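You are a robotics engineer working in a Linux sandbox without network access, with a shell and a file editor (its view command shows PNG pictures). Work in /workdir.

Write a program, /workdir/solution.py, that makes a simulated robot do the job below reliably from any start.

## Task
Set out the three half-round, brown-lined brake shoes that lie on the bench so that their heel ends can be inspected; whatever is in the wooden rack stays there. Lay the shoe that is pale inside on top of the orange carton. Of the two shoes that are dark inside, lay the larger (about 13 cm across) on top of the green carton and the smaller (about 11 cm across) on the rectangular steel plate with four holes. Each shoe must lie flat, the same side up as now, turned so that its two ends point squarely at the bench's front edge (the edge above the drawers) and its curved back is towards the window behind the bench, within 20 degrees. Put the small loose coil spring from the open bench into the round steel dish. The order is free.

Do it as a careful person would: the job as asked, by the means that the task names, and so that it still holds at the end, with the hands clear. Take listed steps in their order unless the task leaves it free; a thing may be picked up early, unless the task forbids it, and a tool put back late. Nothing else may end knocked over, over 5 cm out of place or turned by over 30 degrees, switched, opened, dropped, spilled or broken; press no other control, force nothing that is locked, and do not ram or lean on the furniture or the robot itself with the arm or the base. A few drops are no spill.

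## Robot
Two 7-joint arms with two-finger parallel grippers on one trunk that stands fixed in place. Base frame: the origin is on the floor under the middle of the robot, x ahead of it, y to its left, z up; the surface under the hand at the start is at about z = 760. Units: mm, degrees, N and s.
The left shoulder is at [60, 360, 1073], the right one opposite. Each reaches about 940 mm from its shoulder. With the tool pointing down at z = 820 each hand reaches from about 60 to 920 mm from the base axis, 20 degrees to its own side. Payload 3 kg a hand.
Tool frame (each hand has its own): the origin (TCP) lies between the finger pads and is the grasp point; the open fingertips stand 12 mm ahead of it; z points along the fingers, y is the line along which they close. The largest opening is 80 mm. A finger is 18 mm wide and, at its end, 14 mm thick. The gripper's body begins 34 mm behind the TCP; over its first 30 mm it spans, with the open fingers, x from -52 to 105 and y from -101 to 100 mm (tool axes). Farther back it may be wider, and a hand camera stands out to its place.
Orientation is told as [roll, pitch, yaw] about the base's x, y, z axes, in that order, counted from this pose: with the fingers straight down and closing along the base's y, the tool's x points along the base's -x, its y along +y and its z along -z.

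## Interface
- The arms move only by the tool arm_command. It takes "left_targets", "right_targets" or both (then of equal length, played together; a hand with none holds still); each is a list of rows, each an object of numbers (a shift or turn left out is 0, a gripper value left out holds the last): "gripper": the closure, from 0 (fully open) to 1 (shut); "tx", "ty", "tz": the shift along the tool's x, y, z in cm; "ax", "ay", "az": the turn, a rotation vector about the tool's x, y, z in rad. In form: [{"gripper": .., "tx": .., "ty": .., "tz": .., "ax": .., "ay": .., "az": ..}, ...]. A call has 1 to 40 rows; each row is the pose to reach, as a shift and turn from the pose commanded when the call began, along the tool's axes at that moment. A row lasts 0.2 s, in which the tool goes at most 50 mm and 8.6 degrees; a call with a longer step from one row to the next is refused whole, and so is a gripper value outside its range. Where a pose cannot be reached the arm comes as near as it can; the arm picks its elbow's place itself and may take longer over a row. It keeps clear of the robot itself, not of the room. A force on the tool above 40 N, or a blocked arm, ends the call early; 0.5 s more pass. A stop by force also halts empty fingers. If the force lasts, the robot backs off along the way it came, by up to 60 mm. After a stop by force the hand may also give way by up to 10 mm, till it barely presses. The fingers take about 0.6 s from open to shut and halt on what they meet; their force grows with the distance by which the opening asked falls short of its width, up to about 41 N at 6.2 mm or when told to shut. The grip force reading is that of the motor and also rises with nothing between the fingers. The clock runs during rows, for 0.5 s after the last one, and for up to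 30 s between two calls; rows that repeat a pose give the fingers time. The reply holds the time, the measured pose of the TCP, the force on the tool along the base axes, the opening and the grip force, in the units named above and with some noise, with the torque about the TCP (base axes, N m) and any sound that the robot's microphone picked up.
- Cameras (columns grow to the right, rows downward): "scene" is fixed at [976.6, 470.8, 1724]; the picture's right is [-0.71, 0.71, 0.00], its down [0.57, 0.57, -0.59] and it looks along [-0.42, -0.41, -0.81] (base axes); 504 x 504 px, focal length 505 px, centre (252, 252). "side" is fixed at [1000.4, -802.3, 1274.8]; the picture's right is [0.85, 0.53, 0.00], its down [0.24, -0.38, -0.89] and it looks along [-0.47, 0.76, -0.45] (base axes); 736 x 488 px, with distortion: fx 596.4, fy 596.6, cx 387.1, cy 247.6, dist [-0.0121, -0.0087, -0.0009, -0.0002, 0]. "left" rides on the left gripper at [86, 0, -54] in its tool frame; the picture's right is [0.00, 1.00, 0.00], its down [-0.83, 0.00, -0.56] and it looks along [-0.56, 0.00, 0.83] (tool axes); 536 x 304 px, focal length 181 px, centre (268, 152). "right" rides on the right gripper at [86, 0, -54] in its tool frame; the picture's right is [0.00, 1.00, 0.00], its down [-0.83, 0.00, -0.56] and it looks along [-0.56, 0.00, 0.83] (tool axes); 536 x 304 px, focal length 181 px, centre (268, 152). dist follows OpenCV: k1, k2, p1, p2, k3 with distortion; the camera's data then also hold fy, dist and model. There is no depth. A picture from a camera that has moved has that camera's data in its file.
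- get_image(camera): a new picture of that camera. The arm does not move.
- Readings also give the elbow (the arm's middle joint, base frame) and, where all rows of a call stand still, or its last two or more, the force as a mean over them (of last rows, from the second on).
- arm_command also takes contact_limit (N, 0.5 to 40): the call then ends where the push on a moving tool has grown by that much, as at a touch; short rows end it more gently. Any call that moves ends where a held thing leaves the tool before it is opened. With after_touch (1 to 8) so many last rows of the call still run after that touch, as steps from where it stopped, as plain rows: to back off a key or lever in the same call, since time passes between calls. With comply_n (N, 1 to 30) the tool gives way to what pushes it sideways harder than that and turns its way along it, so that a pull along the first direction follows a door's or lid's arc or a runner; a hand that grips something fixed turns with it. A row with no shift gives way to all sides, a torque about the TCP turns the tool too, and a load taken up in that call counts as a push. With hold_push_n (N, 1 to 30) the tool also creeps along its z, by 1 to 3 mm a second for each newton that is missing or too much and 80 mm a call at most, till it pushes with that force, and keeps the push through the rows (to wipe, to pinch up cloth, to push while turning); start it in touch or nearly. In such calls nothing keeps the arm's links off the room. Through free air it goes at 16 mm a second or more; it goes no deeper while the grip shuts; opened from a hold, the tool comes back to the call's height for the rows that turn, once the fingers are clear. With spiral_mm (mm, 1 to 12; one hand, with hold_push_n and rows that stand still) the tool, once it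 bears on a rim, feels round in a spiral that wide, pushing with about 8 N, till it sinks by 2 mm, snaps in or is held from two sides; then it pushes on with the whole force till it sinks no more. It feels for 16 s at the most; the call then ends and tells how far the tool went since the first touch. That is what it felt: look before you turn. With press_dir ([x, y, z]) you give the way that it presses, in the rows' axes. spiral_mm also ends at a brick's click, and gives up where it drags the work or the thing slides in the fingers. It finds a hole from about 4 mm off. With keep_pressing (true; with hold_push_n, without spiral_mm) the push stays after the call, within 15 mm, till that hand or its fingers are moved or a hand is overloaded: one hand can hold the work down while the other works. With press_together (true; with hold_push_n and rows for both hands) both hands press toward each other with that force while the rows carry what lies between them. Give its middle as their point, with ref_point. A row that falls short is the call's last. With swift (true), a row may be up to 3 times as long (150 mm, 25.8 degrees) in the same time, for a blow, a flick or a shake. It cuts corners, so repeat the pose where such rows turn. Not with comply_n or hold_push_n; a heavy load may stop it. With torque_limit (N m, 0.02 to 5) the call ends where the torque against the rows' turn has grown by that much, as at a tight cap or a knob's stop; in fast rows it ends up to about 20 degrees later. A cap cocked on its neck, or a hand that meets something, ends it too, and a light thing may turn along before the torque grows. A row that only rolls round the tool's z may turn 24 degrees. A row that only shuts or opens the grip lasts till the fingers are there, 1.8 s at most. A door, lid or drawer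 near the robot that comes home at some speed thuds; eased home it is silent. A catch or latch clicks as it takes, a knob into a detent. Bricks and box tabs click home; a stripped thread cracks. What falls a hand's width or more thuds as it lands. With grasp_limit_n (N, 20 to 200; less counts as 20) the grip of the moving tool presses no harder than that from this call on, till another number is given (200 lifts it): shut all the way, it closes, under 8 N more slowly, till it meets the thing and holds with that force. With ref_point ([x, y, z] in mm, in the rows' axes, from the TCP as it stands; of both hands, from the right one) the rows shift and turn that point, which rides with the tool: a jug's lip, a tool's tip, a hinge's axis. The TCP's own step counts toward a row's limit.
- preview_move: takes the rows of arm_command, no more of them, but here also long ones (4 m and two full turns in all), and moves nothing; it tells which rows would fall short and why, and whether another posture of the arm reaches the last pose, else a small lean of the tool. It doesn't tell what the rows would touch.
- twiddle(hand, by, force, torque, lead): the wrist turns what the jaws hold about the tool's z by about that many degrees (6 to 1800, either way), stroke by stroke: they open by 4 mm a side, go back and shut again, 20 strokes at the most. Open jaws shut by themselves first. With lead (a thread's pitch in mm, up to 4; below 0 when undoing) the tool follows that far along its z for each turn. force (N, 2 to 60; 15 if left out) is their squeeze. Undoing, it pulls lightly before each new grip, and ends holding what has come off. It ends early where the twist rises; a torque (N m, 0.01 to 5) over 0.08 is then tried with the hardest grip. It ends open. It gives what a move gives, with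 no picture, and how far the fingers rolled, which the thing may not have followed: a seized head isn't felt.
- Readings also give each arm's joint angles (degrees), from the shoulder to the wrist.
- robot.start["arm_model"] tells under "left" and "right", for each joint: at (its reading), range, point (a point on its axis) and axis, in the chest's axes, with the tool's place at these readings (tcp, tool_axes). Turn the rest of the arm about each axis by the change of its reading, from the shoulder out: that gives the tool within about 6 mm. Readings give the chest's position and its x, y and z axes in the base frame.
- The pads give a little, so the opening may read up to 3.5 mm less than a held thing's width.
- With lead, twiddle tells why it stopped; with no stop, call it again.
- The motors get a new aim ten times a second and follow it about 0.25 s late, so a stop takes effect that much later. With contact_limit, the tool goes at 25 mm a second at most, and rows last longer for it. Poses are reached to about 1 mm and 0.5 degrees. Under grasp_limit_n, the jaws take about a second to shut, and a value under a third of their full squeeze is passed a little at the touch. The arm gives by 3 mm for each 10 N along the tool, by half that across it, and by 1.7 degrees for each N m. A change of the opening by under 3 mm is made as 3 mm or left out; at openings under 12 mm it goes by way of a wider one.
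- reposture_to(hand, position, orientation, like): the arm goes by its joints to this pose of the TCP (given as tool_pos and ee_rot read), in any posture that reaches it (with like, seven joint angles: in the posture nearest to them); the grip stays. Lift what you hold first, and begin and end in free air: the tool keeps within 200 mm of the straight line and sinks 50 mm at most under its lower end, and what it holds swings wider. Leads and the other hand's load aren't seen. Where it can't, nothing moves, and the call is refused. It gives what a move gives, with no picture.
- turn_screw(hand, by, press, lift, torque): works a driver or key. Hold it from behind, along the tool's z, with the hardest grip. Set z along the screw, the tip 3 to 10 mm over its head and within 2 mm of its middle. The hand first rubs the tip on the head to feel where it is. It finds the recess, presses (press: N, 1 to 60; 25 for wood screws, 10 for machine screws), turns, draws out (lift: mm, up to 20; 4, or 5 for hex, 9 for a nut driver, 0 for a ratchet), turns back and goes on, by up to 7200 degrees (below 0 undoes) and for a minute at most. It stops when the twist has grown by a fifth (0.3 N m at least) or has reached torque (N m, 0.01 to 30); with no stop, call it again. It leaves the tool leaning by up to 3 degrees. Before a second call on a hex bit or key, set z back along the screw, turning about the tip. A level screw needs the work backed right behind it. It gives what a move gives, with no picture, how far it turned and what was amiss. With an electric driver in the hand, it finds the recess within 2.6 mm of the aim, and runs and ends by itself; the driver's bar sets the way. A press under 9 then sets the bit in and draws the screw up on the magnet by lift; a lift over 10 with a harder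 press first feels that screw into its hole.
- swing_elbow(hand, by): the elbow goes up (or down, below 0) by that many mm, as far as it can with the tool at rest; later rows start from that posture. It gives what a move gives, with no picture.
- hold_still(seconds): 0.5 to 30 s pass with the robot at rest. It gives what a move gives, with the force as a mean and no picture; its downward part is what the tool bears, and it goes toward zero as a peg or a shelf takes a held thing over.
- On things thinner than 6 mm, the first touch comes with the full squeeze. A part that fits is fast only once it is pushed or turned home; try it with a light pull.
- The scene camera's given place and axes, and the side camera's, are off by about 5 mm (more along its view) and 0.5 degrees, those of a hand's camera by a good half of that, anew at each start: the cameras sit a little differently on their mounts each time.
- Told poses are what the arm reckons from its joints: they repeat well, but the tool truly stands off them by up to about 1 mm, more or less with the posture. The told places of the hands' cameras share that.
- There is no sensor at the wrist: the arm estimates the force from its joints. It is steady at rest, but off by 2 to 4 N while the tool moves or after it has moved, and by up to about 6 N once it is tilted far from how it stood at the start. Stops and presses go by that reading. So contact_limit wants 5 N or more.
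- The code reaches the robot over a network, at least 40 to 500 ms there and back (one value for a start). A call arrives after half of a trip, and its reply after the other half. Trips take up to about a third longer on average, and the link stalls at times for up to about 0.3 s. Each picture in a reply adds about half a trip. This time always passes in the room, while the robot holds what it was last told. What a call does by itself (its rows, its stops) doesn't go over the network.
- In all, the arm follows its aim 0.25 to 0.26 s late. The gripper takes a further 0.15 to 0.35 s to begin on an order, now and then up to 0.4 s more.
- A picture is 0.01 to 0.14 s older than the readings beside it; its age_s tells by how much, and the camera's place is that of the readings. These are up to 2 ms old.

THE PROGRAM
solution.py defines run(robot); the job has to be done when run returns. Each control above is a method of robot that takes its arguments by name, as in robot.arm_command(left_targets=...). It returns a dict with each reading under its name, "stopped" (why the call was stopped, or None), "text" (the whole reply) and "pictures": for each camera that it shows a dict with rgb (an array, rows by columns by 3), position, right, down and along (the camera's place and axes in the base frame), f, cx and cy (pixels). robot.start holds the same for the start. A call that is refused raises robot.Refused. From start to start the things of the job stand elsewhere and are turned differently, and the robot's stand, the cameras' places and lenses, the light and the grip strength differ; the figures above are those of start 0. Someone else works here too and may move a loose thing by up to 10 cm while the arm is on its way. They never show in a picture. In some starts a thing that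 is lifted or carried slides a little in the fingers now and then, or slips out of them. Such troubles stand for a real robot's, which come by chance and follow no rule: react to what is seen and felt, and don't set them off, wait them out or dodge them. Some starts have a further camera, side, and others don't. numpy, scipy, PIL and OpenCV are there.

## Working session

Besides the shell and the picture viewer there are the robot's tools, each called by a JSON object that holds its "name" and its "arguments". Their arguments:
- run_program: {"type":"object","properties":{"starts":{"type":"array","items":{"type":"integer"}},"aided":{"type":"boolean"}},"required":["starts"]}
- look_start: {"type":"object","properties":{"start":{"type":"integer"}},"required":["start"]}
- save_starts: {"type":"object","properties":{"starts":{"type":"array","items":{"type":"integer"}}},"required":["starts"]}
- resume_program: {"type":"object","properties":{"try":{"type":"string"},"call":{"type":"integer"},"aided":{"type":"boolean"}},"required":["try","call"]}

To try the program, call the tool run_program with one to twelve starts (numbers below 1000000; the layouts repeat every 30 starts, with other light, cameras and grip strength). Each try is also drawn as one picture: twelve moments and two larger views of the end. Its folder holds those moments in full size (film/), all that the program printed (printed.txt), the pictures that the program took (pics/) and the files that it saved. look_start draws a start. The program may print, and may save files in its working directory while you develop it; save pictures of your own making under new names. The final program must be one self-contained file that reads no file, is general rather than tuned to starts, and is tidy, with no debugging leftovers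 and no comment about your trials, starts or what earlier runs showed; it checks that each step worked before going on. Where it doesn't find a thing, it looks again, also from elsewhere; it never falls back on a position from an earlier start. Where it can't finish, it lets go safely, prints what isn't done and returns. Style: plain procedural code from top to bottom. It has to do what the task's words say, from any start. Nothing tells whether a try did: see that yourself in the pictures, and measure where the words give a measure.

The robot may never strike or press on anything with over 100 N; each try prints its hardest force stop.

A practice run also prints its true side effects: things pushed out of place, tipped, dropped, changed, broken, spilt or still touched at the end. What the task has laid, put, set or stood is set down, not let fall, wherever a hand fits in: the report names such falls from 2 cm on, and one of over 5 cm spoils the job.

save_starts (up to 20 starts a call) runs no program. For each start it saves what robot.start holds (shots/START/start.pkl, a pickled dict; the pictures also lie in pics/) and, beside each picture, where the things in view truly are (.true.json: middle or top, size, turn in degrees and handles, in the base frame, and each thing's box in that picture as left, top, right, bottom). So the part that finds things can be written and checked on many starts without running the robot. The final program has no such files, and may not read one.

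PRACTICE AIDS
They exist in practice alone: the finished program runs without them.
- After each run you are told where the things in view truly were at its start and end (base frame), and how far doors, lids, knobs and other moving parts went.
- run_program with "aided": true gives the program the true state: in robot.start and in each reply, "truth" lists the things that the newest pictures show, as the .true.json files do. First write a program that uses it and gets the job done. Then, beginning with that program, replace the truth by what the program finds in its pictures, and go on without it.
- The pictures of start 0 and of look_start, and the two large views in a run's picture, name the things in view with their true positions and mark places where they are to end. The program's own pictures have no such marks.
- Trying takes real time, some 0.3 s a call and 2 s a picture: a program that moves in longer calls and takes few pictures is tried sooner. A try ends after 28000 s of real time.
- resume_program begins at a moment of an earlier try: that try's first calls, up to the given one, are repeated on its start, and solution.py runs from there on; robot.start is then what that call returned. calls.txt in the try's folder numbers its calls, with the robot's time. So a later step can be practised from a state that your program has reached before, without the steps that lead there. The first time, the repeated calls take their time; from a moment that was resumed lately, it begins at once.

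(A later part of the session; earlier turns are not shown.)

{"name": "run_program", "arguments": {"starts": [42,43,44,45,46,47,48,49,62,65,68,71], "aided": true}}

```text
start 42: the program ran to its end; ended at 386 s after 237 calls; force stops 0; side effects: none; picture: runs/012_start42/film.png
truly, at the start (base frame, mm): large aluminium brake shoe middle [540.0, 209.0, 772.0], turned 81.0 degrees; brake shoes carton middle [586.0, -178.0, 795.0], turned 38.0 degrees; oily iron brake shoe middle [584.0, 8.0, 772.0], turned -8.0 degrees; piston kit carton middle [622.0, -382.0, 805.0], turned 10.0 degrees; small iron brake shoe middle [580.0, 374.0, 772.0], turned 40.0 degrees; sump plate middle [698.0, 227.0, 764.0], turned -138.0 degrees; clutch spring middle [664.0, 104.0, 777.0], turned -34.0 degrees; steel parts dish middle [913.0, 261.0, 773.0], turned 22.0 degrees; thrust plate middle [750.0, -140.0, 763.0], turned -90.0 degrees; drive sprocket middle [770.0, -20.0, 764.0], turned -90.0 degrees; piston middle [790.0, 80.0, 782.0], turned -90.0 degrees
truly, at the end (base frame, mm): large aluminium brake shoe middle [583.0, -178.0, 842.0], turned -92.0 degrees; brake shoes carton middle [586.0, -178.0, 795.0], turned 38.0 degrees; oily iron brake shoe middle [621.0, -380.0, 862.0], turned -91.0 degrees; piston kit carton middle [622.0, -382.0, 805.0], turned 10.0 degrees; small iron brake shoe middle [696.0, 226.0, 780.0], turned -90.0 degrees; sump plate middle [698.0, 227.0, 764.0], turned -138.0 degrees; clutch spring middle [907.0, 262.0, 781.0], turned 113.0 degrees; steel parts dish middle [913.0, 261.0, 773.0], turned 22.0 degrees; alternator pulley middle [447.0, 916.0, 878.0], turned to -0.0 degrees (shut 0.0, open 360.0)
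truly, parts that move: alternator pulley turns from 0 (shut) to 360 (open) degrees: -0 at the start, -0 to -0 on the way, -0 at the end; degreaser spray bottle trigger turns from 0 (shut) to 20 (open) degrees: -0 at the start, -0 to -0 on the way, -0 at the end; carton flap turns from 0 (shut) to 150 (open) degrees: -0 at the start, -0 to -0 on the way, -0 at the end

start 43: the program ran to its end; ended at 349 s after 235 calls; force stops 0; side effects: none; picture: runs/012_start43/film.png
truly, at the start (base frame, mm): large aluminium brake shoe middle [595.0, 218.0, 772.0], turned -180.0 degrees; brake shoes carton middle [525.0, -275.0, 795.0], turned -112.0 degrees; oily iron brake shoe middle [607.0, -85.0, 772.0], turned -178.0 degrees; piston kit carton middle [745.0, -353.0, 805.0], turned 150.0 degrees; small iron brake shoe middle [615.0, 337.0, 772.0], turned -180.0 degrees; sump plate middle [625.0, 125.0, 764.0], turned -94.0 degrees; clutch spring middle [885.0, 328.0, 777.0], turned -76.0 degrees; steel parts dish middle [625.0, 446.0, 773.0], turned -173.0 degrees; thrust plate middle [750.0, -140.0, 763.0], turned -90.0 degrees; drive sprocket middle [770.0, -20.0, 764.0], turned -90.0 degrees; piston middle [790.0, 80.0, 782.0], turned -90.0 degrees; short black screwdriver middle [869.0, 464.0, 771.0], turned 21.0 degrees; dark oily rag middle [786.0, 547.0, 770.0], its own corners [[749.0, 593.0, 769.0], [761.0, 504.0, 760.0], [871.0, 495.0, 760.0], [851.0, 588.0, 760.0]], 56% lying open; grease tin middle [940.0, -260.0, 780.0], turned -90.0 degrees
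truly, at the end (base frame, mm): large aluminium brake shoe middle [523.0, -276.0, 842.0], turned -92.0 degrees; brake shoes carton middle [525.0, -275.0, 795.0], turned -112.0 degrees; oily iron brake shoe middle [742.0, -353.0, 862.0], turned -90.0 degrees; piston kit carton middle [745.0, -353.0, 805.0], turned 150.0 degrees; small iron brake shoe middle [621.0, 127.0, 780.0], turned -90.0 degrees; sump plate middle [625.0, 125.0, 764.0], turned -94.0 degrees; clutch spring middle [627.0, 446.0, 781.0], turned 87.0 degrees; steel parts dish middle [625.0, 446.0, 773.0], turned -172.0 degrees; alternator pulley middle [447.0, 916.0, 878.0], turned to -0.0 degrees (shut 0.0, open 360.0)
truly, parts that move: alternator pulley turns from 0 (shut) to 360 (open) degrees: -0 at the start, -0 to -0 on the way, -0 at the end; degreaser spray bottle trigger turns from 0 (shut) to 20 (open) degrees: -0 at the start, -0 to -0 on the way, -0 at the end; carton flap turns from 0 (shut) to 150 (open) degrees: -0 at the start, -0 to -0 on the way, -0 at the end; top drawer slides from 0 (shut) to 340 (open) mm: 0 at the start, 0 to 0 on the way, 0 at the end; right cupboard door turns from 0 (shut) to 100 (open) degrees: 0 at the start, 0 to 0 on the way, 0 at the end

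start 44: the program ran to its end; ended at 290 s after 201 calls; force stops 0; side effects: none; picture: runs/012_start44/film.png
truly, at the start (base frame, mm): large aluminium brake shoe middle [518.0, 60.0, 772.0], turned -86.0 degrees; brake shoes carton middle [479.0, -504.0, 795.0], turned 17.0 degrees; oily iron brake shoe middle [557.0, -118.0, 772.0], turned -24.0 degrees; piston kit carton middle [737.0, -587.0, 805.0], turned 75.0 degrees; small iron brake shoe middle [510.0, 211.0, 772.0], turned -5.0 degrees; sump plate middle [630.0, 15.0, 764.0], turned 111.0 degrees; clutch spring middle [429.0, 206.0, 777.0], turned 115.0 degrees; steel parts dish middle [720.0, 240.0, 773.0], turned -90.0 degrees; thrust plate middle [700.0, -240.0, 763.0], turned -90.0 degrees; drive sprocket middle [720.0, -120.0, 764.0], turned -90.0 degrees; piston middle [740.0, -20.0, 782.0], turned -90.0 degrees; short black screwdriver middle [819.0, 364.0, 771.0], turned 21.0 degrees; grease tin middle [890.0, -360.0, 780.0], turned -90.0 degrees
truly, at the end (base frame, mm): large aluminium brake shoe middle [476.0, -503.0, 842.0], turned -90.0 degrees; brake shoes carton middle [479.0, -504.0, 795.0], turned 17.0 degrees; oily iron brake shoe middle [734.0, -588.0, 862.0], turned -93.0 degrees; piston kit carton middle [737.0, -587.0, 805.0], turned 75.0 degrees; small iron brake shoe middle [627.0, 13.0, 780.0], turned -90.0 degrees; sump plate middle [630.0, 15.0, 764.0], turned 111.0 degrees; clutch spring middle [720.0, 241.0, 781.0], turned -165.0 degrees; steel parts dish middle [720.0, 240.0, 773.0], turned -90.0 degrees; alternator middle [408.0, 820.0, 812.0], turned -68.0 degrees; dark oily rag middle [736.0, 447.0, 770.0], its own corners [[699.0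, 493.0, 769.0], [711.0, 404.0, 760.0], [821.0, 394.0, 760.0], [801.0, 488.0, 760.0]], 56% lying open
truly, parts that move: degreaser spray bottle trigger turns from 0 (shut) to 20 (open) degrees: -0 at the start, -0 to -0 on the way, -0 at the end; carton flap turns from 0 (shut) to 150 (open) degrees: -0 at the start, -0 to -0 on the way, -0 at the end

start 45: the program ran to its end; ended at 405 s after 244 calls; force stops 0; side effects: none; picture: runs/012_start45/film.png
truly, at the start (base frame, mm): large aluminium brake shoe middle [520.0, 24.0, 772.0], turned -67.0 degrees; brake shoes carton middle [524.0, -447.0, 795.0], turned -168.0 degrees; oily iron brake shoe middle [558.0, -214.0, 772.0], turned -5.0 degrees; piston kit carton middle [730.0, -452.0, 805.0], turned 122.0 degrees; small iron brake shoe middle [541.0, 255.0, 772.0], turned -65.0 degrees; sump plate middle [686.0, 95.0, 764.0], turned 170.0 degrees; clutch spring middle [444.0, 74.0, 777.0], turned -27.0 degrees; steel parts dish middle [720.0, 240.0, 773.0], turned -90.0 degrees; thrust plate middle [700.0, -240.0, 763.0], turned -90.0 degrees; piston middle [740.0, -20.0, 782.0], turned -90.0 degrees; drive sprocket middle [720.0, -120.0, 764.0], turned -90.0 degrees; short black screwdriver middle [819.0, 364.0, 771.0], turned 21.0 degrees; grease tin middle [890.0, -360.0, 780.0], turned -90.0 degrees; dark oily rag middle [736.0, 447.0, 770.0], its own corners [[699.0, 493.0, 769.0], [711.0, 404.0, 760.0], [821.0, 394.0, 760.0], [801.0, 488.0, 760.0]], 56% lying open; degreaser spray bottle middle [900.0, -600.0, 895.0], turned 110.0 degrees
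truly, at the end (base frame, mm): large aluminium brake shoe middle [523.0, -460.0, 842.0], turned -90.0 degrees; brake shoes carton middle [524.0, -447.0, 795.0], turned -168.0 degrees; oily iron brake shoe middle [728.0, -452.0, 862.0], turned -87.0 degrees; piston kit carton middle [730.0, -452.0, 805.0], turned 122.0 degrees; small iron brake shoe middle [683.0, 93.0, 780.0], turned -90.0 degrees; sump plate middle [686.0, 95.0, 764.0], turned 170.0 degrees; clutch spring middle [721.0, 241.0, 781.0], turned 15.0 degrees; steel parts dish middle [720.0, 240.0, 773.0], turned -90.0 degrees; alternator pulley middle [397.0, 816.0, 878.0], turned to -0.0 degrees (shut 0.0, open 360.0); alternator middle [408.0, 820.0, 812.0], turned -68.0 degrees; dark oily rag middle [736.0, 447.0, 770.0], its own corners [[699.0, 493.0, 769.0], [711.0, 404.0, 760.0], [821.0, 394.0, 760.0], [801.0, 488.0, 760.0]], 56% lying open
truly, parts that move: alternator pulley turns from 0 (shut) to 360 (open) degrees: -0 at the start, -0 to -0 on the way, -0 at the end; degreaser spray bottle trigger turns from 0 (shut) to 20 (open) degrees: -0 at the start, -0 to -0 on the way, -0 at the end; carton flap turns from 0 (shut) to 150 (open) degrees: -0 at the start, -0 to -0 on the way, -0 at the end

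start 46: the program ran to its end; ended at 371 s after 254 calls; force stops 0; side effects: none; picture: runs/012_start46/film.png
truly, at the start (base frame, mm): large aluminium brake shoe middle [517.0, 236.0, 772.0], turned 73.0 degrees; brake shoes carton middle [501.0, -360.0, 795.0], turned -64.0 degrees; oily iron brake shoe middle [547.0, 17.0, 772.0], turned 129.0 degrees; piston kit carton middle [696.0, -338.0, 805.0], turned 128.0 degrees; small iron brake shoe middle [533.0, 387.0, 772.0], turned 121.0 degrees; sump plate middle [864.0, 282.0, 764.0], turned -97.0 degrees; clutch spring middle [806.0, 181.0, 777.0], turned 52.0 degrees; steel parts dish middle [677.0, 276.0, 773.0], turned 144.0 degrees; thrust plate middle [700.0, -140.0, 763.0], turned -90.0 degrees; drive sprocket middle [720.0, -20.0, 764.0], turned -90.0 degrees; short black screwdriver middle [819.0, 464.0, 771.0], turned 21.0 degrees; grease tin middle [890.0, -260.0, 780.0], turned -90.0 degrees; piston middle [740.0, 80.0, 782.0], turned -90.0 degrees; dark oily rag middle [736.0, 547.0, 770.0], its own corners [[699.0, 593.0, 769.0], [712.0, 504.0, 760.0], [821.0, 494.0, 760.0], [801.0, 588.0, 760.0]], 56% lying open
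truly, at the end (base frame, mm): large aluminium brake shoe middle [499.0, -360.0, 842.0], turned -90.0 degrees; brake shoes carton middle [501.0, -360.0, 795.0], turned -64.0 degrees; oily iron brake shoe middle [692.0, -339.0, 862.0], turned -91.0 degrees; piston kit carton middle [696.0, -338.0, 805.0], turned 128.0 degrees; small iron brake shoe middle [858.0, 282.0, 780.0], turned -88.0 degrees; sump plate middle [864.0, 282.0, 764.0], turned -97.0 degrees; clutch spring middle [678.0, 276.0, 774.0], turned 50.0 degrees; steel parts dish middle [677.0, 276.0, 773.0], turned 144.0 degrees; dark oily rag middle [736.0, 547.0, 770.0], its own corners [[699.0, 593.0, 769.0], [712.0, 504.0, 760.0], [821.0, 494.0, 760.0], [801.0, 588.0, 760.0]], 56% lying open
truly, parts that move: degreaser spray bottle trigger turns from 0 (shut) to 20 (open) degrees: -0 at the start, -0 to -0 on the way, -0 at the end; carton flap turns from 0 (shut) to 150 (open) degrees: -0 at the start, -0 to -0 on the way, -0 at the end

start 47: the program ran to its end; ended at 371 s after 200 calls; force stops 0; side effects: none; picture: runs/012_start47/film.png
truly, at the start (base frame, mm): large aluminium brake shoe middle [467.0, 146.0, 772.0], turned -113.0 degrees; brake shoes carton middle [516.0, -353.0, 795.0], turned 150.0 degrees; oily iron brake shoe middle [472.0, 2.0, 772.0], turned -6.0 degrees; piston kit carton middle [663.0, -556.0, 805.0], turned -105.0 degrees; small iron brake shoe middle [481.0, 416.0, 772.0], turned 126.0 degrees; sump plate middle [782.0, 145.0, 764.0], turned 92.0 degrees; clutch spring middle [565.0, 441.0, 777.0], turned -92.0 degrees; steel parts dish middle [656.0, 264.0, 773.0], turned 81.0 degrees; thrust plate middle [650.0,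 -190.0, 763.0], turned -90.0 degrees; short black screwdriver middle [769.0, 414.0, 771.0], turned 21.0 degrees; drive sprocket middle [670.0, -70.0, 764.0], turned -90.0 degrees; dark oily rag middle [686.0, 497.0, 770.0], its own corners [[649.0, 543.0, 769.0], [662.0, 454.0, 760.0], [771.0, 444.0, 760.0], [751.0, 538.0, 760.0]], 56% lying open; piston middle [690.0, 30.0, 782.0], turned -90.0 degrees; long red screwdriver middle [915.0, 452.0, 770.0], turned 41.0 degrees; grease tin middle [840.0, -310.0, 780.0], turned -90.0 degrees; club hammer middle [877.0, -86.0, 778.0], turned -132.0 degrees
truly, at the end (base frame, mm): large aluminium brake shoe middle [514.0, -352.0, 842.0], turned -91.0 degrees; brake shoes carton middle [516.0, -353.0, 795.0], turned 150.0 degrees; oily iron brake shoe middle [659.0, -555.0, 862.0], turned -89.0 degrees; piston kit carton middle [663.0, -556.0, 805.0], turned -105.0 degrees; small iron brake shoe middle [780.0, 147.0, 780.0], turned -90.0 degrees; sump plate middle [782.0, 145.0, 764.0], turned 92.0 degrees; clutch spring middle [657.0, 264.0, 781.0], turned -92.0 degrees; steel parts dish middle [656.0, 264.0, 773.0], turned 81.0 degrees; dark oily rag middle [686.0, 497.0, 770.0], its own corners [[649.0, 543.0, 769.0], [662.0, 454.0, 760.0], [771.0, 444.0, 760.0], [751.0, 538.0, 760.0]], 56% lying open; alternator pulley middle [347.0, 866.0, 878.0], turned to -0.0 degrees (shut 0.0, open 360.0); alternator middle [358.0, 870.0, 812.0], turned -68.0 degrees; short black screwdriver middle [769.0, 414.0, 771.0], turned 21.0 degrees
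truly, parts that move: alternator pulley turns from 0 (shut) to 360 (open) degrees: -0 at the start, -0 to -0 on the way, -0 at the end; degreaser spray bottle trigger turns from 0 (shut) to 20 (open) degrees: -0 at the start, -0 to -0 on the way, -0 at the end; carton flap turns from 0 (shut) to 150 (open) degrees: -0 at the start, -0 to -0 on the way, -0 at the end

start 48: the program ran to its end; ended at 421 s after 283 calls; force stops 0; side effects: clutch spring was let fall 3 cm into its place; picture: runs/012_start48/film.png
truly, at the start (base frame, mm): large aluminium brake shoe middle [545.0, 292.0, 772.0], turned 33.0 degrees; brake shoes carton middle [645.0, -272.0, 795.0], turned 1.0 degrees; oily iron brake shoe middle [573.0, -23.0, 772.0], turned -100.0 degrees; piston kit carton middle [782.0, -414.0, 805.0], turned -81.0 degrees; small iron brake shoe middle [565.0, 445.0, 772.0], turned -167.0 degrees; sump plate middle [757.0, 188.0, 764.0], turned 176.0 degrees; clutch spring middle [639.0, 174.0, 777.0], turned 71.0 degrees; steel parts dish middle [770.0, 340.0, 773.0], turned -90.0 degrees; thrust plate middle [750.0, -140.0, 763.0], turned -90.0 degrees; drive sprocket middle [770.0, -20.0, 764.0], turned -90.0 degrees; piston middle [790.0, 80.0, 782.0], turned -90.0 degrees; short black screwdriver middle [869.0, 464.0, 771.0], turned 21.0 degrees; dark oily rag middle [786.0, 547.0, 770.0], its own corners [[749.0, 593.0, 769.0], [762.0, 504.0, 760.0], [871.0, 494.0, 760.0], [851.0, 588.0, 760.0]], 56% lying open
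truly, at the end (base frame, mm): large aluminium brake shoe middle [645.0, -275.0, 842.0], turned -93.0 degrees; brake shoes carton middle [645.0, -272.0, 795.0], turned 1.0 degrees; oily iron brake shoe middle [780.0, -415.0, 862.0], turned -91.0 degrees; piston kit carton middle [782.0, -414.0, 805.0], turned -81.0 degrees; small iron brake shoe middle [754.0, 186.0, 780.0], turned -90.0 degrees; sump plate middle [757.0, 188.0, 764.0], turned 176.0 degrees; clutch spring middle [749.0, 345.0, 774.0], turned 12.0 degrees; steel parts dish middle [770.0, 340.0, 773.0], turned -90.0 degrees
truly, parts that move: degreaser spray bottle trigger turns from 0 (shut) to 20 (open) degrees: -0 at the start, -0 to -0 on the way, -0 at the end; carton flap turns from 0 (shut) to 150 (open) degrees: -0 at the start, -0 to -0 on the way, -0 at the end; top drawer slides from 0 (shut) to 340 (open) mm: 0 at the start, 0 to 0 on the way, 0 at the end; right cupboard door turns from 0 (shut) to 100 (open) degrees: 0 at the start, 0 to 0 on the way, 0 at the end

start 49: the program ran to its end; ended at 300 s after 200 calls; force stops 0; side effects: none; picture: runs/012_start49/film.png
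truly, at the start (base frame, mm): large aluminium brake shoe middle [688.0, 127.0, 772.0], turned -41.0 degrees; brake shoes carton middle [596.0, -413.0, 795.0], turned 146.0 degrees; oily iron brake shoe middle [638.0, -64.0, 772.0], turned -148.0 degrees; piston kit carton middle [867.0, -348.0, 805.0], turned -47.0 degrees; small iron brake shoe middle [653.0, 280.0, 772.0], turned 14.0 degrees; sump plate middle [889.0, 158.0, 764.0], turned 102.0 degrees; clutch spring middle [546.0, 266.0, 777.0], turned -38.0 degrees; steel parts dish middle [820.0, 290.0, 773.0], turned -90.0 degrees; thrust plate middle [800.0, -190.0, 763.0], turned -90.0 degrees; drive sprocket middle [820.0, -70.0, 764.0], turned -90.0 degrees; piston middle [840.0, 30.0, 782.0], turned -90.0 degrees; short black screwdriver middle [919.0, 414.0, 771.0], turned 21.0 degrees
truly, at the end (base frame, mm): large aluminium brake shoe middle [593.0, -411.0, 842.0], turned -87.0 degrees; brake shoes carton middle [596.0, -413.0, 795.0], turned 146.0 degrees; oily iron brake shoe middle [864.0, -347.0, 862.0], turned -89.0 degrees; piston kit carton middle [867.0, -348.0, 805.0], turned -47.0 degrees; small iron brake shoe middle [886.0, 159.0, 780.0], turned -84.0 degrees; sump plate middle [889.0, 158.0, 764.0], turned 102.0 degrees; clutch spring middle [820.0, 293.0, 781.0], turned -37.0 degrees; steel parts dish middle [820.0, 290.0, 773.0], turned -90.0 degrees; alternator pulley middle [497.0, 866.0, 878.0], turned to -0.0 degrees (shut 0.0, open 360.0); alternator middle [508.0, 870.0, 812.0], turned -68.0 degrees
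truly, parts that move: alternator pulley turns from 0 (shut) to 360 (open) degrees: -0 at the start, -0 to -0 on the way, -0 at the end; degreaser spray bottle trigger turns from 0 (shut) to 20 (open) degrees: -0 at the start, -0 to -0 on the way, -0 at the end; carton flap turns from 0 (shut) to 150 (open) degrees: -0 at the start, -0 to -0 on the way, -0 at the end; right cupboard door turns from 0 (shut) to 100 (open) degrees: 0 at the start, 0 to 0 on the way, 0 at the end

start 62: the program ran to its end; ended at 335 s after 206 calls; force stops 0; side effects: none; picture: runs/012_start62/film.png
truly, at the start (base frame, mm): large aluminium brake shoe middle [404.0, 97.0, 772.0], turned 151.0 degrees; brake shoes carton middle [385.0, -322.0, 795.0], turned -75.0 degrees; oily iron brake shoe middle [456.0, -125.0, 772.0], turned -103.0 degrees; piston kit carton middle [601.0, -384.0, 805.0], turned 46.0 degrees; small iron brake shoe middle [434.0, 257.0, 772.0], turned 50.0 degrees; sump plate middle [791.0, 148.0, 764.0], turned -10.0 degrees; clutch spring middle [397.0, 3.0, 777.0], turned -77.0 degrees; steel parts dish middle [601.0, 170.0, 773.0], turned 6.0 degrees; thrust plate middle [600.0, -240.0, 763.0], turned -90.0 degrees; short black screwdriver middle [719.0, 364.0, 771.0], turned 21.0 degrees; piston middle [640.0, -20.0, 782.0], turned -90.0 degrees; drive sprocket middle [620.0, -120.0, 764.0], turned -90.0 degrees; long red screwdriver middle [865.0, 402.0, 770.0], turned 41.0 degrees; dark oily rag middle [636.0, 447.0, 770.0], its own corners [[599.0, 493.0, 769.0], [611.0, 404.0, 760.0], [721.0, 394.0, 760.0], [701.0, 488.0, 760.0]], 56% lying open; gasket crumb middle [745.0, 398.0, 760.0], turned -90.0 degrees; dowel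 sleeve middle [818.0, 43.0, 764.0], turned -42.0 degrees
truly, at the end (base frame, mm): large aluminium brake shoe middle [381.0, -323.0, 842.0], turned -90.0 degrees; brake shoes carton middle [385.0, -322.0, 795.0], turned -75.0 degrees; oily iron brake shoe middle [599.0, -381.0, 862.0], turned -86.0 degrees; piston kit carton middle [601.0, -384.0, 805.0], turned 46.0 degrees; small iron brake shoe middle [789.0, 149.0, 780.0], turned -91.0 degrees; sump plate middle [791.0, 148.0, 764.0], turned -10.0 degrees; clutch spring middle [600.0, 171.0, 781.0], turned -74.0 degrees; steel parts dish middle [601.0, 170.0, 773.0], turned 6.0 degrees; alternator pulley middle [297.0, 816.0, 878.0], turned to -0.0 degrees (shut 0.0, open 360.0); dark oily rag middle [636.0, 447.0, 770.0], its own corners [[599.0, 493.0, 769.0], [611.0, 404.0, 760.0], [721.0, 394.0, 760.0], [701.0, 488.0, 760.0]], 56% lying open; alternator middle [308.0, 820.0, 812.0], turned -68.0 degrees; crumpled oily paper middle [682.0, 639.0, 769.0], its own corners [[659.0, 661.0, 783.0], [660.0, 620.0, 769.0], [702.0, 616.0, 762.0], [702.0, 663.0, 760.0]], 59% lying open; degreaser spray bottle trigger middle [812.0, -635.0, 985.0], turned to -0.0 degrees (shut 0.0, open 20.0); short black screwdriver middle [719.0, 364.0, 771.0], turned 21.0 degrees; motorcycle battery middle [623.0, 799.0, 814.0], turned -29.0 degrees; degreaser spray bottle middle [800.0, -600.0, 895.0], turned 110.0 degrees
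truly, parts that move: degreaser spray bottle trigger turns from 0 (shut) to 20 (open) degrees: -0 at the start, -0 to -0 on the way, -0 at the end; carton flap turns from 0 (shut) to 150 (open) degrees: -0 at the start, -0 to -0 on the way, -0 at the end; top drawer slides from 0 (shut) to 340 (open) mm: 0 at the start, 0 to 0 on the way, 0 at the end; alternator pulley turns from 0 (shut) to 360 (open) degrees: -0 at the start, -0 to -0 on the way, -0 at the end

start 65: the program ran to its end; ended at 365 s after 201 calls; force stops 0; side effects: none; picture: runs/012_start65/film.png
truly, at the start (base frame, mm): large aluminium brake shoe middle [570.0, 250.0, 772.0], turned 1.0 degrees; brake shoes carton middle [513.0, -485.0, 795.0], turned 166.0 degrees; oily iron brake shoe middle [574.0, -72.0, 772.0], turned 69.0 degrees; piston kit carton middle [775.0, -531.0, 805.0], turned 177.0 degrees; small iron brake shoe middle [604.0, 374.0, 772.0], turned 151.0 degrees; sump plate middle [924.0, 257.0, 764.0], turned 176.0 degrees; clutch spring middle [697.0, 17.0, 777.0], turned -16.0 degrees; steel parts dish middle [731.0, 163.0, 773.0], turned 51.0 degrees; thrust plate middle [750.0, -190.0, 763.0], turned -90.0 degrees; drive sprocket middle [770.0, -70.0, 764.0], turned -90.0 degrees; grease tin middle [940.0, -310.0, 780.0], turned -90.0 degrees
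truly, at the end (base frame, mm): large aluminium brake shoe middle [511.0, -486.0, 842.0], turned -91.0 degrees; brake shoes carton middle [513.0, -485.0, 795.0], turned 166.0 degrees; oily iron brake shoe middle [773.0, -532.0, 862.0], turned -88.0 degrees; piston kit carton middle [775.0, -531.0, 805.0], turned 177.0 degrees; small iron brake shoe middle [922.0, 256.0, 780.0], turned -95.0 degrees; sump plate middle [924.0, 257.0, 764.0], turned 176.0 degrees; clutch spring middle [732.0, 164.0, 781.0], turned 4.0 degrees; steel parts dish middle [731.0, 163.0, 773.0], turned 51.0 degrees; alternator pulley middle [447.0, 866.0, 878.0], turned to -0.0 degrees (shut 0.0, open 360.0); alternator middle [458.0, 870.0, 812.0], turned -68.0 degrees
truly, parts that move: alternator pulley turns from 0 (shut) to 360 (open) degrees: -0 at the start, -0 to -0 on the way, -0 at the end; degreaser spray bottle trigger turns from 0 (shut) to 20 (open) degrees: -0 at the start, -0 to -0 on the way, -0 at the end; carton flap turns from 0 (shut) to 150 (open) degrees: -0 at the start, -0 to -0 on the way, -0 at the end; top drawer slides from 0 (shut) to 340 (open) mm: 0 at the start, 0 to 0 on the way, 0 at the end; right cupboard door turns from 0 (shut) to 100 (open) degrees: 0 at the start, 0 to 0 on the way, 0 at the end

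start 68: the program ran to its end; ended at 354 s after 201 calls; force stops 0; side effects: none; picture: runs/012_start68/film.png
truly, at the start (base frame, mm): large aluminium brake shoe middle [611.0, 215.0, 772.0], turned 17.0 degrees; brake shoes carton middle [640.0, -217.0, 795.0], turned 84.0 degrees; oily iron brake shoe middle [598.0, -40.0, 772.0], turned 173.0 degrees; piston kit carton middle [780.0, -522.0, 805.0], turned -138.0 degrees; small iron brake shoe middle [559.0, 328.0, 772.0], turned -43.0 degrees; sump plate middle [862.0, 170.0, 764.0], turned 1.0 degrees; clutch spring middle [704.0, -3.0, 777.0], turned 10.0 degrees; steel parts dish middle [770.0, 290.0, 773.0], turned -90.0 degrees; thrust plate middle [750.0, -190.0, 763.0], turned -90.0 degrees; drive sprocket middle [770.0, -70.0, 764.0], turned -90.0 degrees; short black screwdriver middle [869.0, 414.0, 771.0], turned 21.0 degrees; dark oily rag middle [786.0, 497.0, 770.0], its own corners [[749.0, 543.0, 769.0], [762.0, 454.0, 760.0], [871.0, 444.0, 760.0], [851.0, 538.0, 760.0]], 56% lying open
truly, at the end (base frame, mm): large aluminium brake shoe middle [634.0, -216.0, 842.0], turned -92.0 degrees; brake shoes carton middle [640.0, -217.0, 795.0], turned 84.0 degrees; oily iron brake shoe middle [777.0, -519.0, 862.0], turned -89.0 degrees; piston kit carton middle [780.0, -522.0, 805.0], turned -138.0 degrees; small iron brake shoe middle [859.0, 170.0, 780.0], turned -90.0 degrees; sump plate middle [862.0, 170.0, 764.0], turned 1.0 degrees; clutch spring middle [767.0, 291.0, 781.0], turned 152.0 degrees; steel parts dish middle [770.0, 290.0, 773.0], turned -90.0 degrees; alternator pulley middle [447.0, 866.0, 878.0], turned to -0.0 degrees (shut 0.0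, open 360.0); alternator middle [458.0, 870.0, 812.0], turned -68.0 degrees
truly, parts that move: alternator pulley turns from 0 (shut) to 360 (open) degrees: -0 at the start, -0 to -0 on the way, -0 at the end; degreaser spray bottle trigger turns from 0 (shut) to 20 (open) degrees: -0 at the start, -0 to -0 on the way, -0 at the end; carton flap turns from 0 (shut) to 150 (open) degrees: -0 at the start, -0 to -0 on the way, -0 at the end

start 71: the program ran to its end; ended at 296 s after 201 calls; force stops 0; side effects: none; picture: runs/012_start71/film.png
truly, at the start (base frame, mm): large aluminium brake shoe middle [553.0, 146.0, 772.0], turned 60.0 degrees; brake shoes carton middle [550.0, -212.0, 795.0], turned 171.0 degrees; oily iron brake shoe middle [581.0, -63.0, 772.0], turned -35.0 degrees; piston kit carton middle [600.0, -438.0, 805.0], turned 79.0 degrees; small iron brake shoe middle [600.0, 454.0, 772.0], turned -35.0 degrees; sump plate middle [671.0, 138.0, 764.0], turned 85.0 degrees; clutch spring middle [565.0, 266.0, 777.0], turned -22.0 degrees; steel parts dish middle [770.0, 290.0, 773.0], turned -90.0 degrees; thrust plate middle [750.0, -190.0, 763.0], turned -90.0 degrees; drive sprocket middle [770.0, -70.0, 764.0], turned -90.0 degrees; piston middle [790.0, 30.0, 782.0], turned -90.0 degrees; short black screwdriver middle [869.0, 414.0, 771.0], turned 21.0 degrees
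truly, at the end (base frame, mm): large aluminium brake shoe middle [549.0, -215.0, 842.0], turned -90.0 degrees; brake shoes carton middle [550.0, -212.0, 795.0], turned 171.0 degrees; oily iron brake shoe middle [597.0, -438.0, 862.0], turned -91.0 degrees; piston kit carton middle [600.0, -438.0, 805.0], turned 79.0 degrees; small iron brake shoe middle [669.0, 136.0, 780.0], turned -89.0 degrees; sump plate middle [671.0, 138.0, 764.0], turned 85.0 degrees; clutch spring middle [771.0, 290.0, 781.0], turned -23.0 degrees; steel parts dish middle [770.0, 290.0, 773.0], turned -90.0 degrees
truly, parts that move: degreaser spray bottle trigger turns from 0 (shut) to 20 (open) degrees: -0 at the start, -0 to -0 on the way, -0 at the end; carton flap turns from 0 (shut) to 150 (open) degrees: -0 at the start, -0 to -0 on the way, -0 at the end
```

```bash
cd /workdir && python3 dev/sum.py 012; grep -n -B12 -A14 'held thing' runs/012_start48/log.txt | cut -c1-190 | head -90
```

```text
42 385.80 1mm/-2d 3mm/-1d 1mm/0d 6mm | picks 5 nopick 1 slips 1 search 2 failed 0 surveys 1 repost 2 maxcost 4.23 
    release at 9.80 gap 18.50 STOPPED
43 349.40 1mm/-2d 1mm/0d 3mm/0d 2mm | picks 6 nopick 0 slips 0 search 0 failed 0 surveys 1 repost 1 maxcost 8.31 
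44 289.70 1mm/0d 1mm/-3d 2mm/0d 1mm | picks 4 nopick 0 slips 0 search 0 failed 0 surveys 1 repost 1 maxcost 1.76 
45 404.50 13mm/0d 0mm/3d 2mm/0d 1mm | picks 5 nopick 1 slips 0 search 1 failed 0 surveys 1 repost 1 maxcost 1.51 
    < put_aside True
    recheck orange carton True [526 -461 760 -348] score (0.39) err [2.4 -14.2 0.0 0.0] tilt 0.00
46 371.00 0mm/0d 2mm/-1d 4mm/2d 1mm TILT90 | picks 6 nopick 1 slips 2 search 3 failed 0 surveys 1 repost 0 maxcost 3.38 
47 370.40 1mm/-1d 2mm/1d 2mm/0d 1mm | picks 4 nopick 0 slips 0 search 0 failed 0 surveys 1 repost 1 maxcost 1.18 
48 420.60 3mm/-3d 1mm/-1d 2mm/0d 22mm TILT90 | picks 5 nopick 1 slips 1 search 6 failed 0 surveys 1 repost 0 maxcost 95.76 
    < put_aside True
    recheck fallen spring True [742 348 764 105] score (0.36) err [-6.8 2.6 4.0 0.0] tilt 90.00
49 300.20 2mm/3d 1mm/1d 1mm/6d 3mm | picks 4 nopick 0 slips 0 search 0 failed 0 surveys 1 repost 1 maxcost 7.32 
62 335.10 2mm/0d 3mm/4d 1mm/-1d 1mm | picks 4 nopick 0 slips 0 search 0 failed 0 surveys 1 repost 1 maxcost 1.75 
65 364.70 1mm/-1d 1mm/2d 1mm/-5d 1mm | picks 4 nopick 0 slips 0 search 0 failed 0 surveys 1 repost 1 maxcost 8.62 
68 353.60 4mm/-2d 3mm/1d 1mm/0d 3mm | picks 4 nopick 0 slips 0 search 0 failed 0 surveys 1 repost 2 maxcost 5.55 
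71 295.60 3mm/0d 1mm/-1d 2mm/1d 1mm | picks 4 nopick 0 slips 0 search 0 failed 0 surveys 1 repost 0 maxcost 2.25 
6- identify spring True [639 174 760 0.0] score (0.43 0.10 0.08 0.08 0.08 0.16) err [0.2 -0.2 0.0 0.0] tilt 0.00
7- identify large dark shoe True [562 266 760 124] score (0.69 0.17 0.07 0.11 0.08) err [19.5 284 0.0 134] tilt 0.00
8- identify pale shoe True [543 -17.2 760 -10.0] score (0.69 0.17 0.07 0.11 0.08) err [-18.9 -283 0.0 -133] tilt 0.00
9- identify small dark shoe True [559 470 760 -76] score (0.55 0.18 0.08 0.12 0.10) err [-0.1 0.2 0.0 1.0] tilt 0.00
10-< survey [0.3 -0.7 4.3 -0.3 -0.1 0.0] [-1.9 -3.5 0.3 -0.1 0.4 -0.2] -0.10 [562 266 760 124] [562 266 760 123 0.0]
11-> lay spring 30.00 n 119
12- < plan (1.15 left [0.0 0.0 23 0.0 0.0] [770 342 764 0.0] True)
13- > pick_up left spring [0.0 0.0 23 0.0 0.0] n 119
14-  recheck spring True [639 174 760 0.0] score (0.32) err [0.0 -0.4 0.0 0.0] tilt 0.00
15-  recheck spring True [639 174 760 0.0] score (0.52) err [0.0 -0.4 0.0 0.0] tilt 0.00
16- < pick_up True t 153.20 gap 19.00 (spring [0.3 0.3 23 -0.1 -0.0]) [639 174 783 -0.1 -0.0] [-19.2 45 38 110 -43 40 45]
17- > carry left [770 342 764 0.0] True n 126
18:   STOP 128 t 156.50 stopped in row 10 (left hand): the held thing left the tool; the comma [770 341 825] [-28 54 38 85 -38 54 21] [-0.7 0.4 -0.4]
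19- < carry None t 156.50 gap 0.00 (spring [0.3 0.3 23 -0.1 -0.0]) [770 341 825 -0.2 0.1] [-28 54 38 85 -38 54 21]
20- > search left spring [770 341] n 129
21-  identify dish True [770 342 760 0.0] score (0.47) err [0.0 1.6 0.0 0.0] tilt 0.00
22-  identify fallen spring True [748 345 764 105] score (0.18 0.11 0.14 0.18 0.27 0.14) err [-1.0 -0.4 4.0 0.0] tilt 90.00
23- < search True
24- < plan (95.76 left [-5.0 0.0 15.9 180 10.0] [770 342 764 180] True)
25-> lay large dark shoe 30.00 n 139
26- < plan (0.00 right [48 0.0 14.5 90 0.0] [750 -414 850 -0.1] True)
27- > pick_up right large dark shoe [48 0.0 14.5 90 0.0] n 140
28-  recheck large dark shoe True [543 -18.0 760 -8.5] score (0.52) err [1.1 -0.4 0.0 1.5] tilt 0.00
29-   > search right large dark shoe [575 -23] n 144
30-    identify large dark shoe True [485 -85 760 -11.5] score (0.59) err [1.5 0.3 0.0 -0.5] tilt 0.00
31-   < search True
32-  recheck large dark shoe False [485 -85 760 -11.5] score (0.59) err [1.5 0.3 0.0 -0.5] tilt 0.00
```

```bash
cd /workdir && sed -n '32,200p' runs/012_start48/log.txt | cut -c1-200
```

```text
  recheck large dark shoe False [485 -85 760 -11.5] score (0.59) err [1.5 0.3 0.0 -0.5] tilt 0.00
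 < pick_up False t 197.40 gap 80.00  [498 79 899 112 25] [23 36 33 98 -43 72 -37]
 < plan (0.00 right [48 0.0 14.5 90 0.0] [750 -414 850 -0.1] True)
 > pick_up right large dark shoe [48 0.0 14.5 90 0.0] n 154
  recheck large dark shoe True [484 -86 760 -10.0] score (0.49) err [0.7 -1.3 0.0 1.0] tilt 0.00
  recheck large dark shoe True [484 -86 760 -8.5] score (0.46) err [0.7 -1.3 0.0 2.5] tilt 0.00
 < pick_up True t 209.00 gap 22.00 (large dark shoe [47 2.5 15.3 90 -0.2]) [532 -93 775 81 -0.2] [0.5 34 26 126 -32 27 -29]
 > carry right [750 -414 850 -0.1] True n 162
  recheck green carton False [778 -424 760 9.5] score (0.41) err [-3.6 -10.4 0.0 0.0] tilt 0.00
  recheck green carton False [782 -417 760 -80] score (0.43) err [0.4 -3.2 0.0 0.0] tilt 0.00
  recheck green carton True [782 -417 760 -80] score (0.45) err [0.4 -3.2 0.0 0.0] tilt 0.00
 < carry [749 -417 850 -0.1] t 220.10 gap 21.80 (large dark shoe [47 2.5 15.3 90 -0.2]) [796 -415 904 89 -0.2] [-23 48 27 76 -22 61 -83]
  release at 0.10 gap 21.80 STOPPED
 < set_down True t 227.60 gap 43.90  [796 -414 910 89 -0.2] [-23 47 26 76 -22 61 -83]
 > inspect large dark shoe right n 173
  recheck large dark shoe True [750 -416 850 -0.5] score (0.52) err [1.5 -1.1 0.0 0.5] tilt 0.00
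> lay pale shoe 30.00 n 175
 < plan (2.65 right [29 39 14.5 -37 0.0] [613 -272 830 -0.1] True)
 > pick_up right pale shoe [29 39 14.5 -37 0.0] n 175
  recheck pale shoe True [562 265 760 124] score (0.51) err [0.3 -0.5 0.0 1.0] tilt 0.00
 < pick_up True t 240.40 gap 22.00 (pale shoe [31 37 14.7 -37 -0.2]) [515 268 775 87 -0.2] [39 69 26 57 -28 59 -22]
 > carry right [613 -272 830 -0.1] True n 181
  recheck orange carton True [646 -272 760 1.0] score (0.56) err [1.4 -0.4 0.0 0.0] tilt 0.00
 < carry [613 -272 830 -0.1] t 247.60 gap 22.00 (pale shoe [31 37 14.7 -37 -0.2]) [645 -236 882 -37 -0.3] [5.8 23 6.4 117 -4.3 40 52]
  release at 0.20 gap 22.00 STOPPED
 < set_down True t 255.00 gap 44.00  [643 -235 889 -37 0.1] [4.0 23 8.4 117 -4.9 41 52]
 > inspect pale shoe right n 188
  recheck pale shoe True [615 -272 830 -2.0] score (0.63) err [1.3 1.0 0.0 1.0] tilt 0.00
> lay small dark shoe 30.00 n 190
 < plan (1.70 left [38 0.0 15.9 90 10.0] [730 188 768 -0.1] True)
 > pick_up left small dark shoe [38 0.0 15.9 90 10.0] n 191
  recheck small dark shoe True [559 469 760 -76] score (0.60) err [-0.1 -0.6 0.0 1.0] tilt 0.00
  recheck small dark shoe True [558 469 760 -76] score (0.59) err [-0.9 -0.6 0.0 1.0] tilt 0.00
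 < pick_up True t 271.60 gap 20.90 (small dark shoe [37 0.4 16.5 90 10.2]) [568 431 776 13.8 10.2] [-44 35 34 124 -30 40 26]
 > carry left [730 188 768 -0.1] True n 199
   > search left plate [758 188] n 202
    identify plate True [757 189 760 176] score (0.78) err [0.2 0.8 0.0 0.0] tilt 0.00
   < search True
  recheck plate False [757 189 760 176] score (0.78) err [0.2 0.8 0.0 0.0] tilt 0.00
   > search left plate [757 189] n 214
    identify plate True [758 188 760 176] score (0.79) err [0.6 0.4 0.0 0.0] tilt 0.00
   < search True
  recheck plate False [758 188 760 176] score (0.79) err [0.6 0.4 0.0 0.0] tilt 0.00
   > search left plate [758 188] n 226
    identify plate True [757 188 760 176] score (0.77) err [0.2 0.0 0.0 0.0] tilt 0.00
   < search True
  recheck plate False [757 188 760 176] score (0.77) err [0.2 0.0 0.0 0.0] tilt 0.00
   > search left plate [757 188] n 238
    identify plate True [758 188 760 176] score (0.80) err [0.6 0.4 0.0 0.0] tilt 0.00
   < search True
  recheck plate False [758 188 760 176] score (0.80) err [0.6 0.4 0.0 0.0] tilt 0.00
 < carry None t 359.70 gap 20.90 (small dark shoe [37 0.4 16.5 90 10.2]) [698 293 894 90 25] [-35 36 40 108 4.0 44 86]
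   release at 0.40 gap 20.90 STOPPED
  < set_down True t 368.90 gap 43.90  [642 283 822 90 10.1] [-22 32 27 120 -7.8 31 98]
 < put_aside True
 > inspect small dark shoe left n 253
  recheck small dark shoe True [605 282 760 -2.0] score (0.60) err [1.6 -0.9 0.0 -2.0] tilt 0.00
 < plan (0.00 left [38 0.0 14.5 -90 0.0] [730 188 768 -0.1] True)
 > pick_up left small dark shoe [38 0.0 14.5 -90 0.0] n 255
  recheck small dark shoe True [605 284 760 1.0] score (0.67) err [1.6 0.7 0.0 1.0] tilt 0.00
  recheck small dark shoe True [605 284 760 1.0] score (0.69) err [1.6 0.7 0.0 1.0] tilt 0.00
 < pick_up True t 384.20 gap 20.90 (small dark shoe [36 0.3 14.5 -90 -0.1]) [643 285 774 -89 -0.1] [-36 47 43 114 -51 40 -49]
 > carry left [730 188 768 -0.1] True n 263
  recheck plate True [758 188 760 176] score (0.50) err [0.6 0.4 0.0 0.0] tilt 0.00
 < carry [730 188 768 -0.1] t 388.00 gap 20.90 (small dark shoe [36 0.3 14.5 -90 -0.1]) [767 189 822 -90 0.1] [-17.2 60 43 79 -44 58 -55]
  release at -0.10 gap 20.90 STOPPED
 < set_down True t 394.60 gap 43.90  [767 188 827 -90 -0.3] [-18.0 60 44 79 -45 59 -56]
 > inspect small dark shoe left n 270
  recheck plate True [758 188 760 176] score (0.65) err [0.6 0.4 0.0 0.0] tilt 0.00
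  recheck small dark shoe True [730 188 768 -2.0] score (0.63) err [1.1 1.6 0.0 -2.0] tilt 0.00
> inspect small dark shoe n 272
 recheck plate True [758 188 760 176] score (0.66) err [0.6 0.4 0.0 0.0] tilt 0.00
 recheck small dark shoe True [730 188 768 1.0] score (0.65) err [1.1 1.6 0.0 1.0] tilt 0.00
> inspect pale shoe n 274
 recheck pale shoe True [615 -273 830 -4.0] score (0.67) err [1.3 0.2 0.0 -1.0] tilt 0.00
> inspect large dark shoe n 277
 recheck large dark shoe True [749 -415 850 -2.0] score (0.52) err [0.7 -0.3 0.0 -1.0] tilt 0.00
> inspect spring n 279
 recheck dish True [770 342 760 0.0] score (0.57) err [0.0 1.6 0.0 0.0] tilt 0.00
 recheck fallen spring True [742 348 764 105] score (0.36) err [-6.8 2.6 4.0 0.0] tilt 90.00
END 420.60 cpu 141.19 (pale shoe [614 -273 830 -3.0 0.0]) (orange carton [645 -272 760 1.0 0.0]) (large dark shoe [749 -414 850 -1.0 0.0]) (green carton [782 -414 760 -81 0.0]) (small dark shoe [729 1
```

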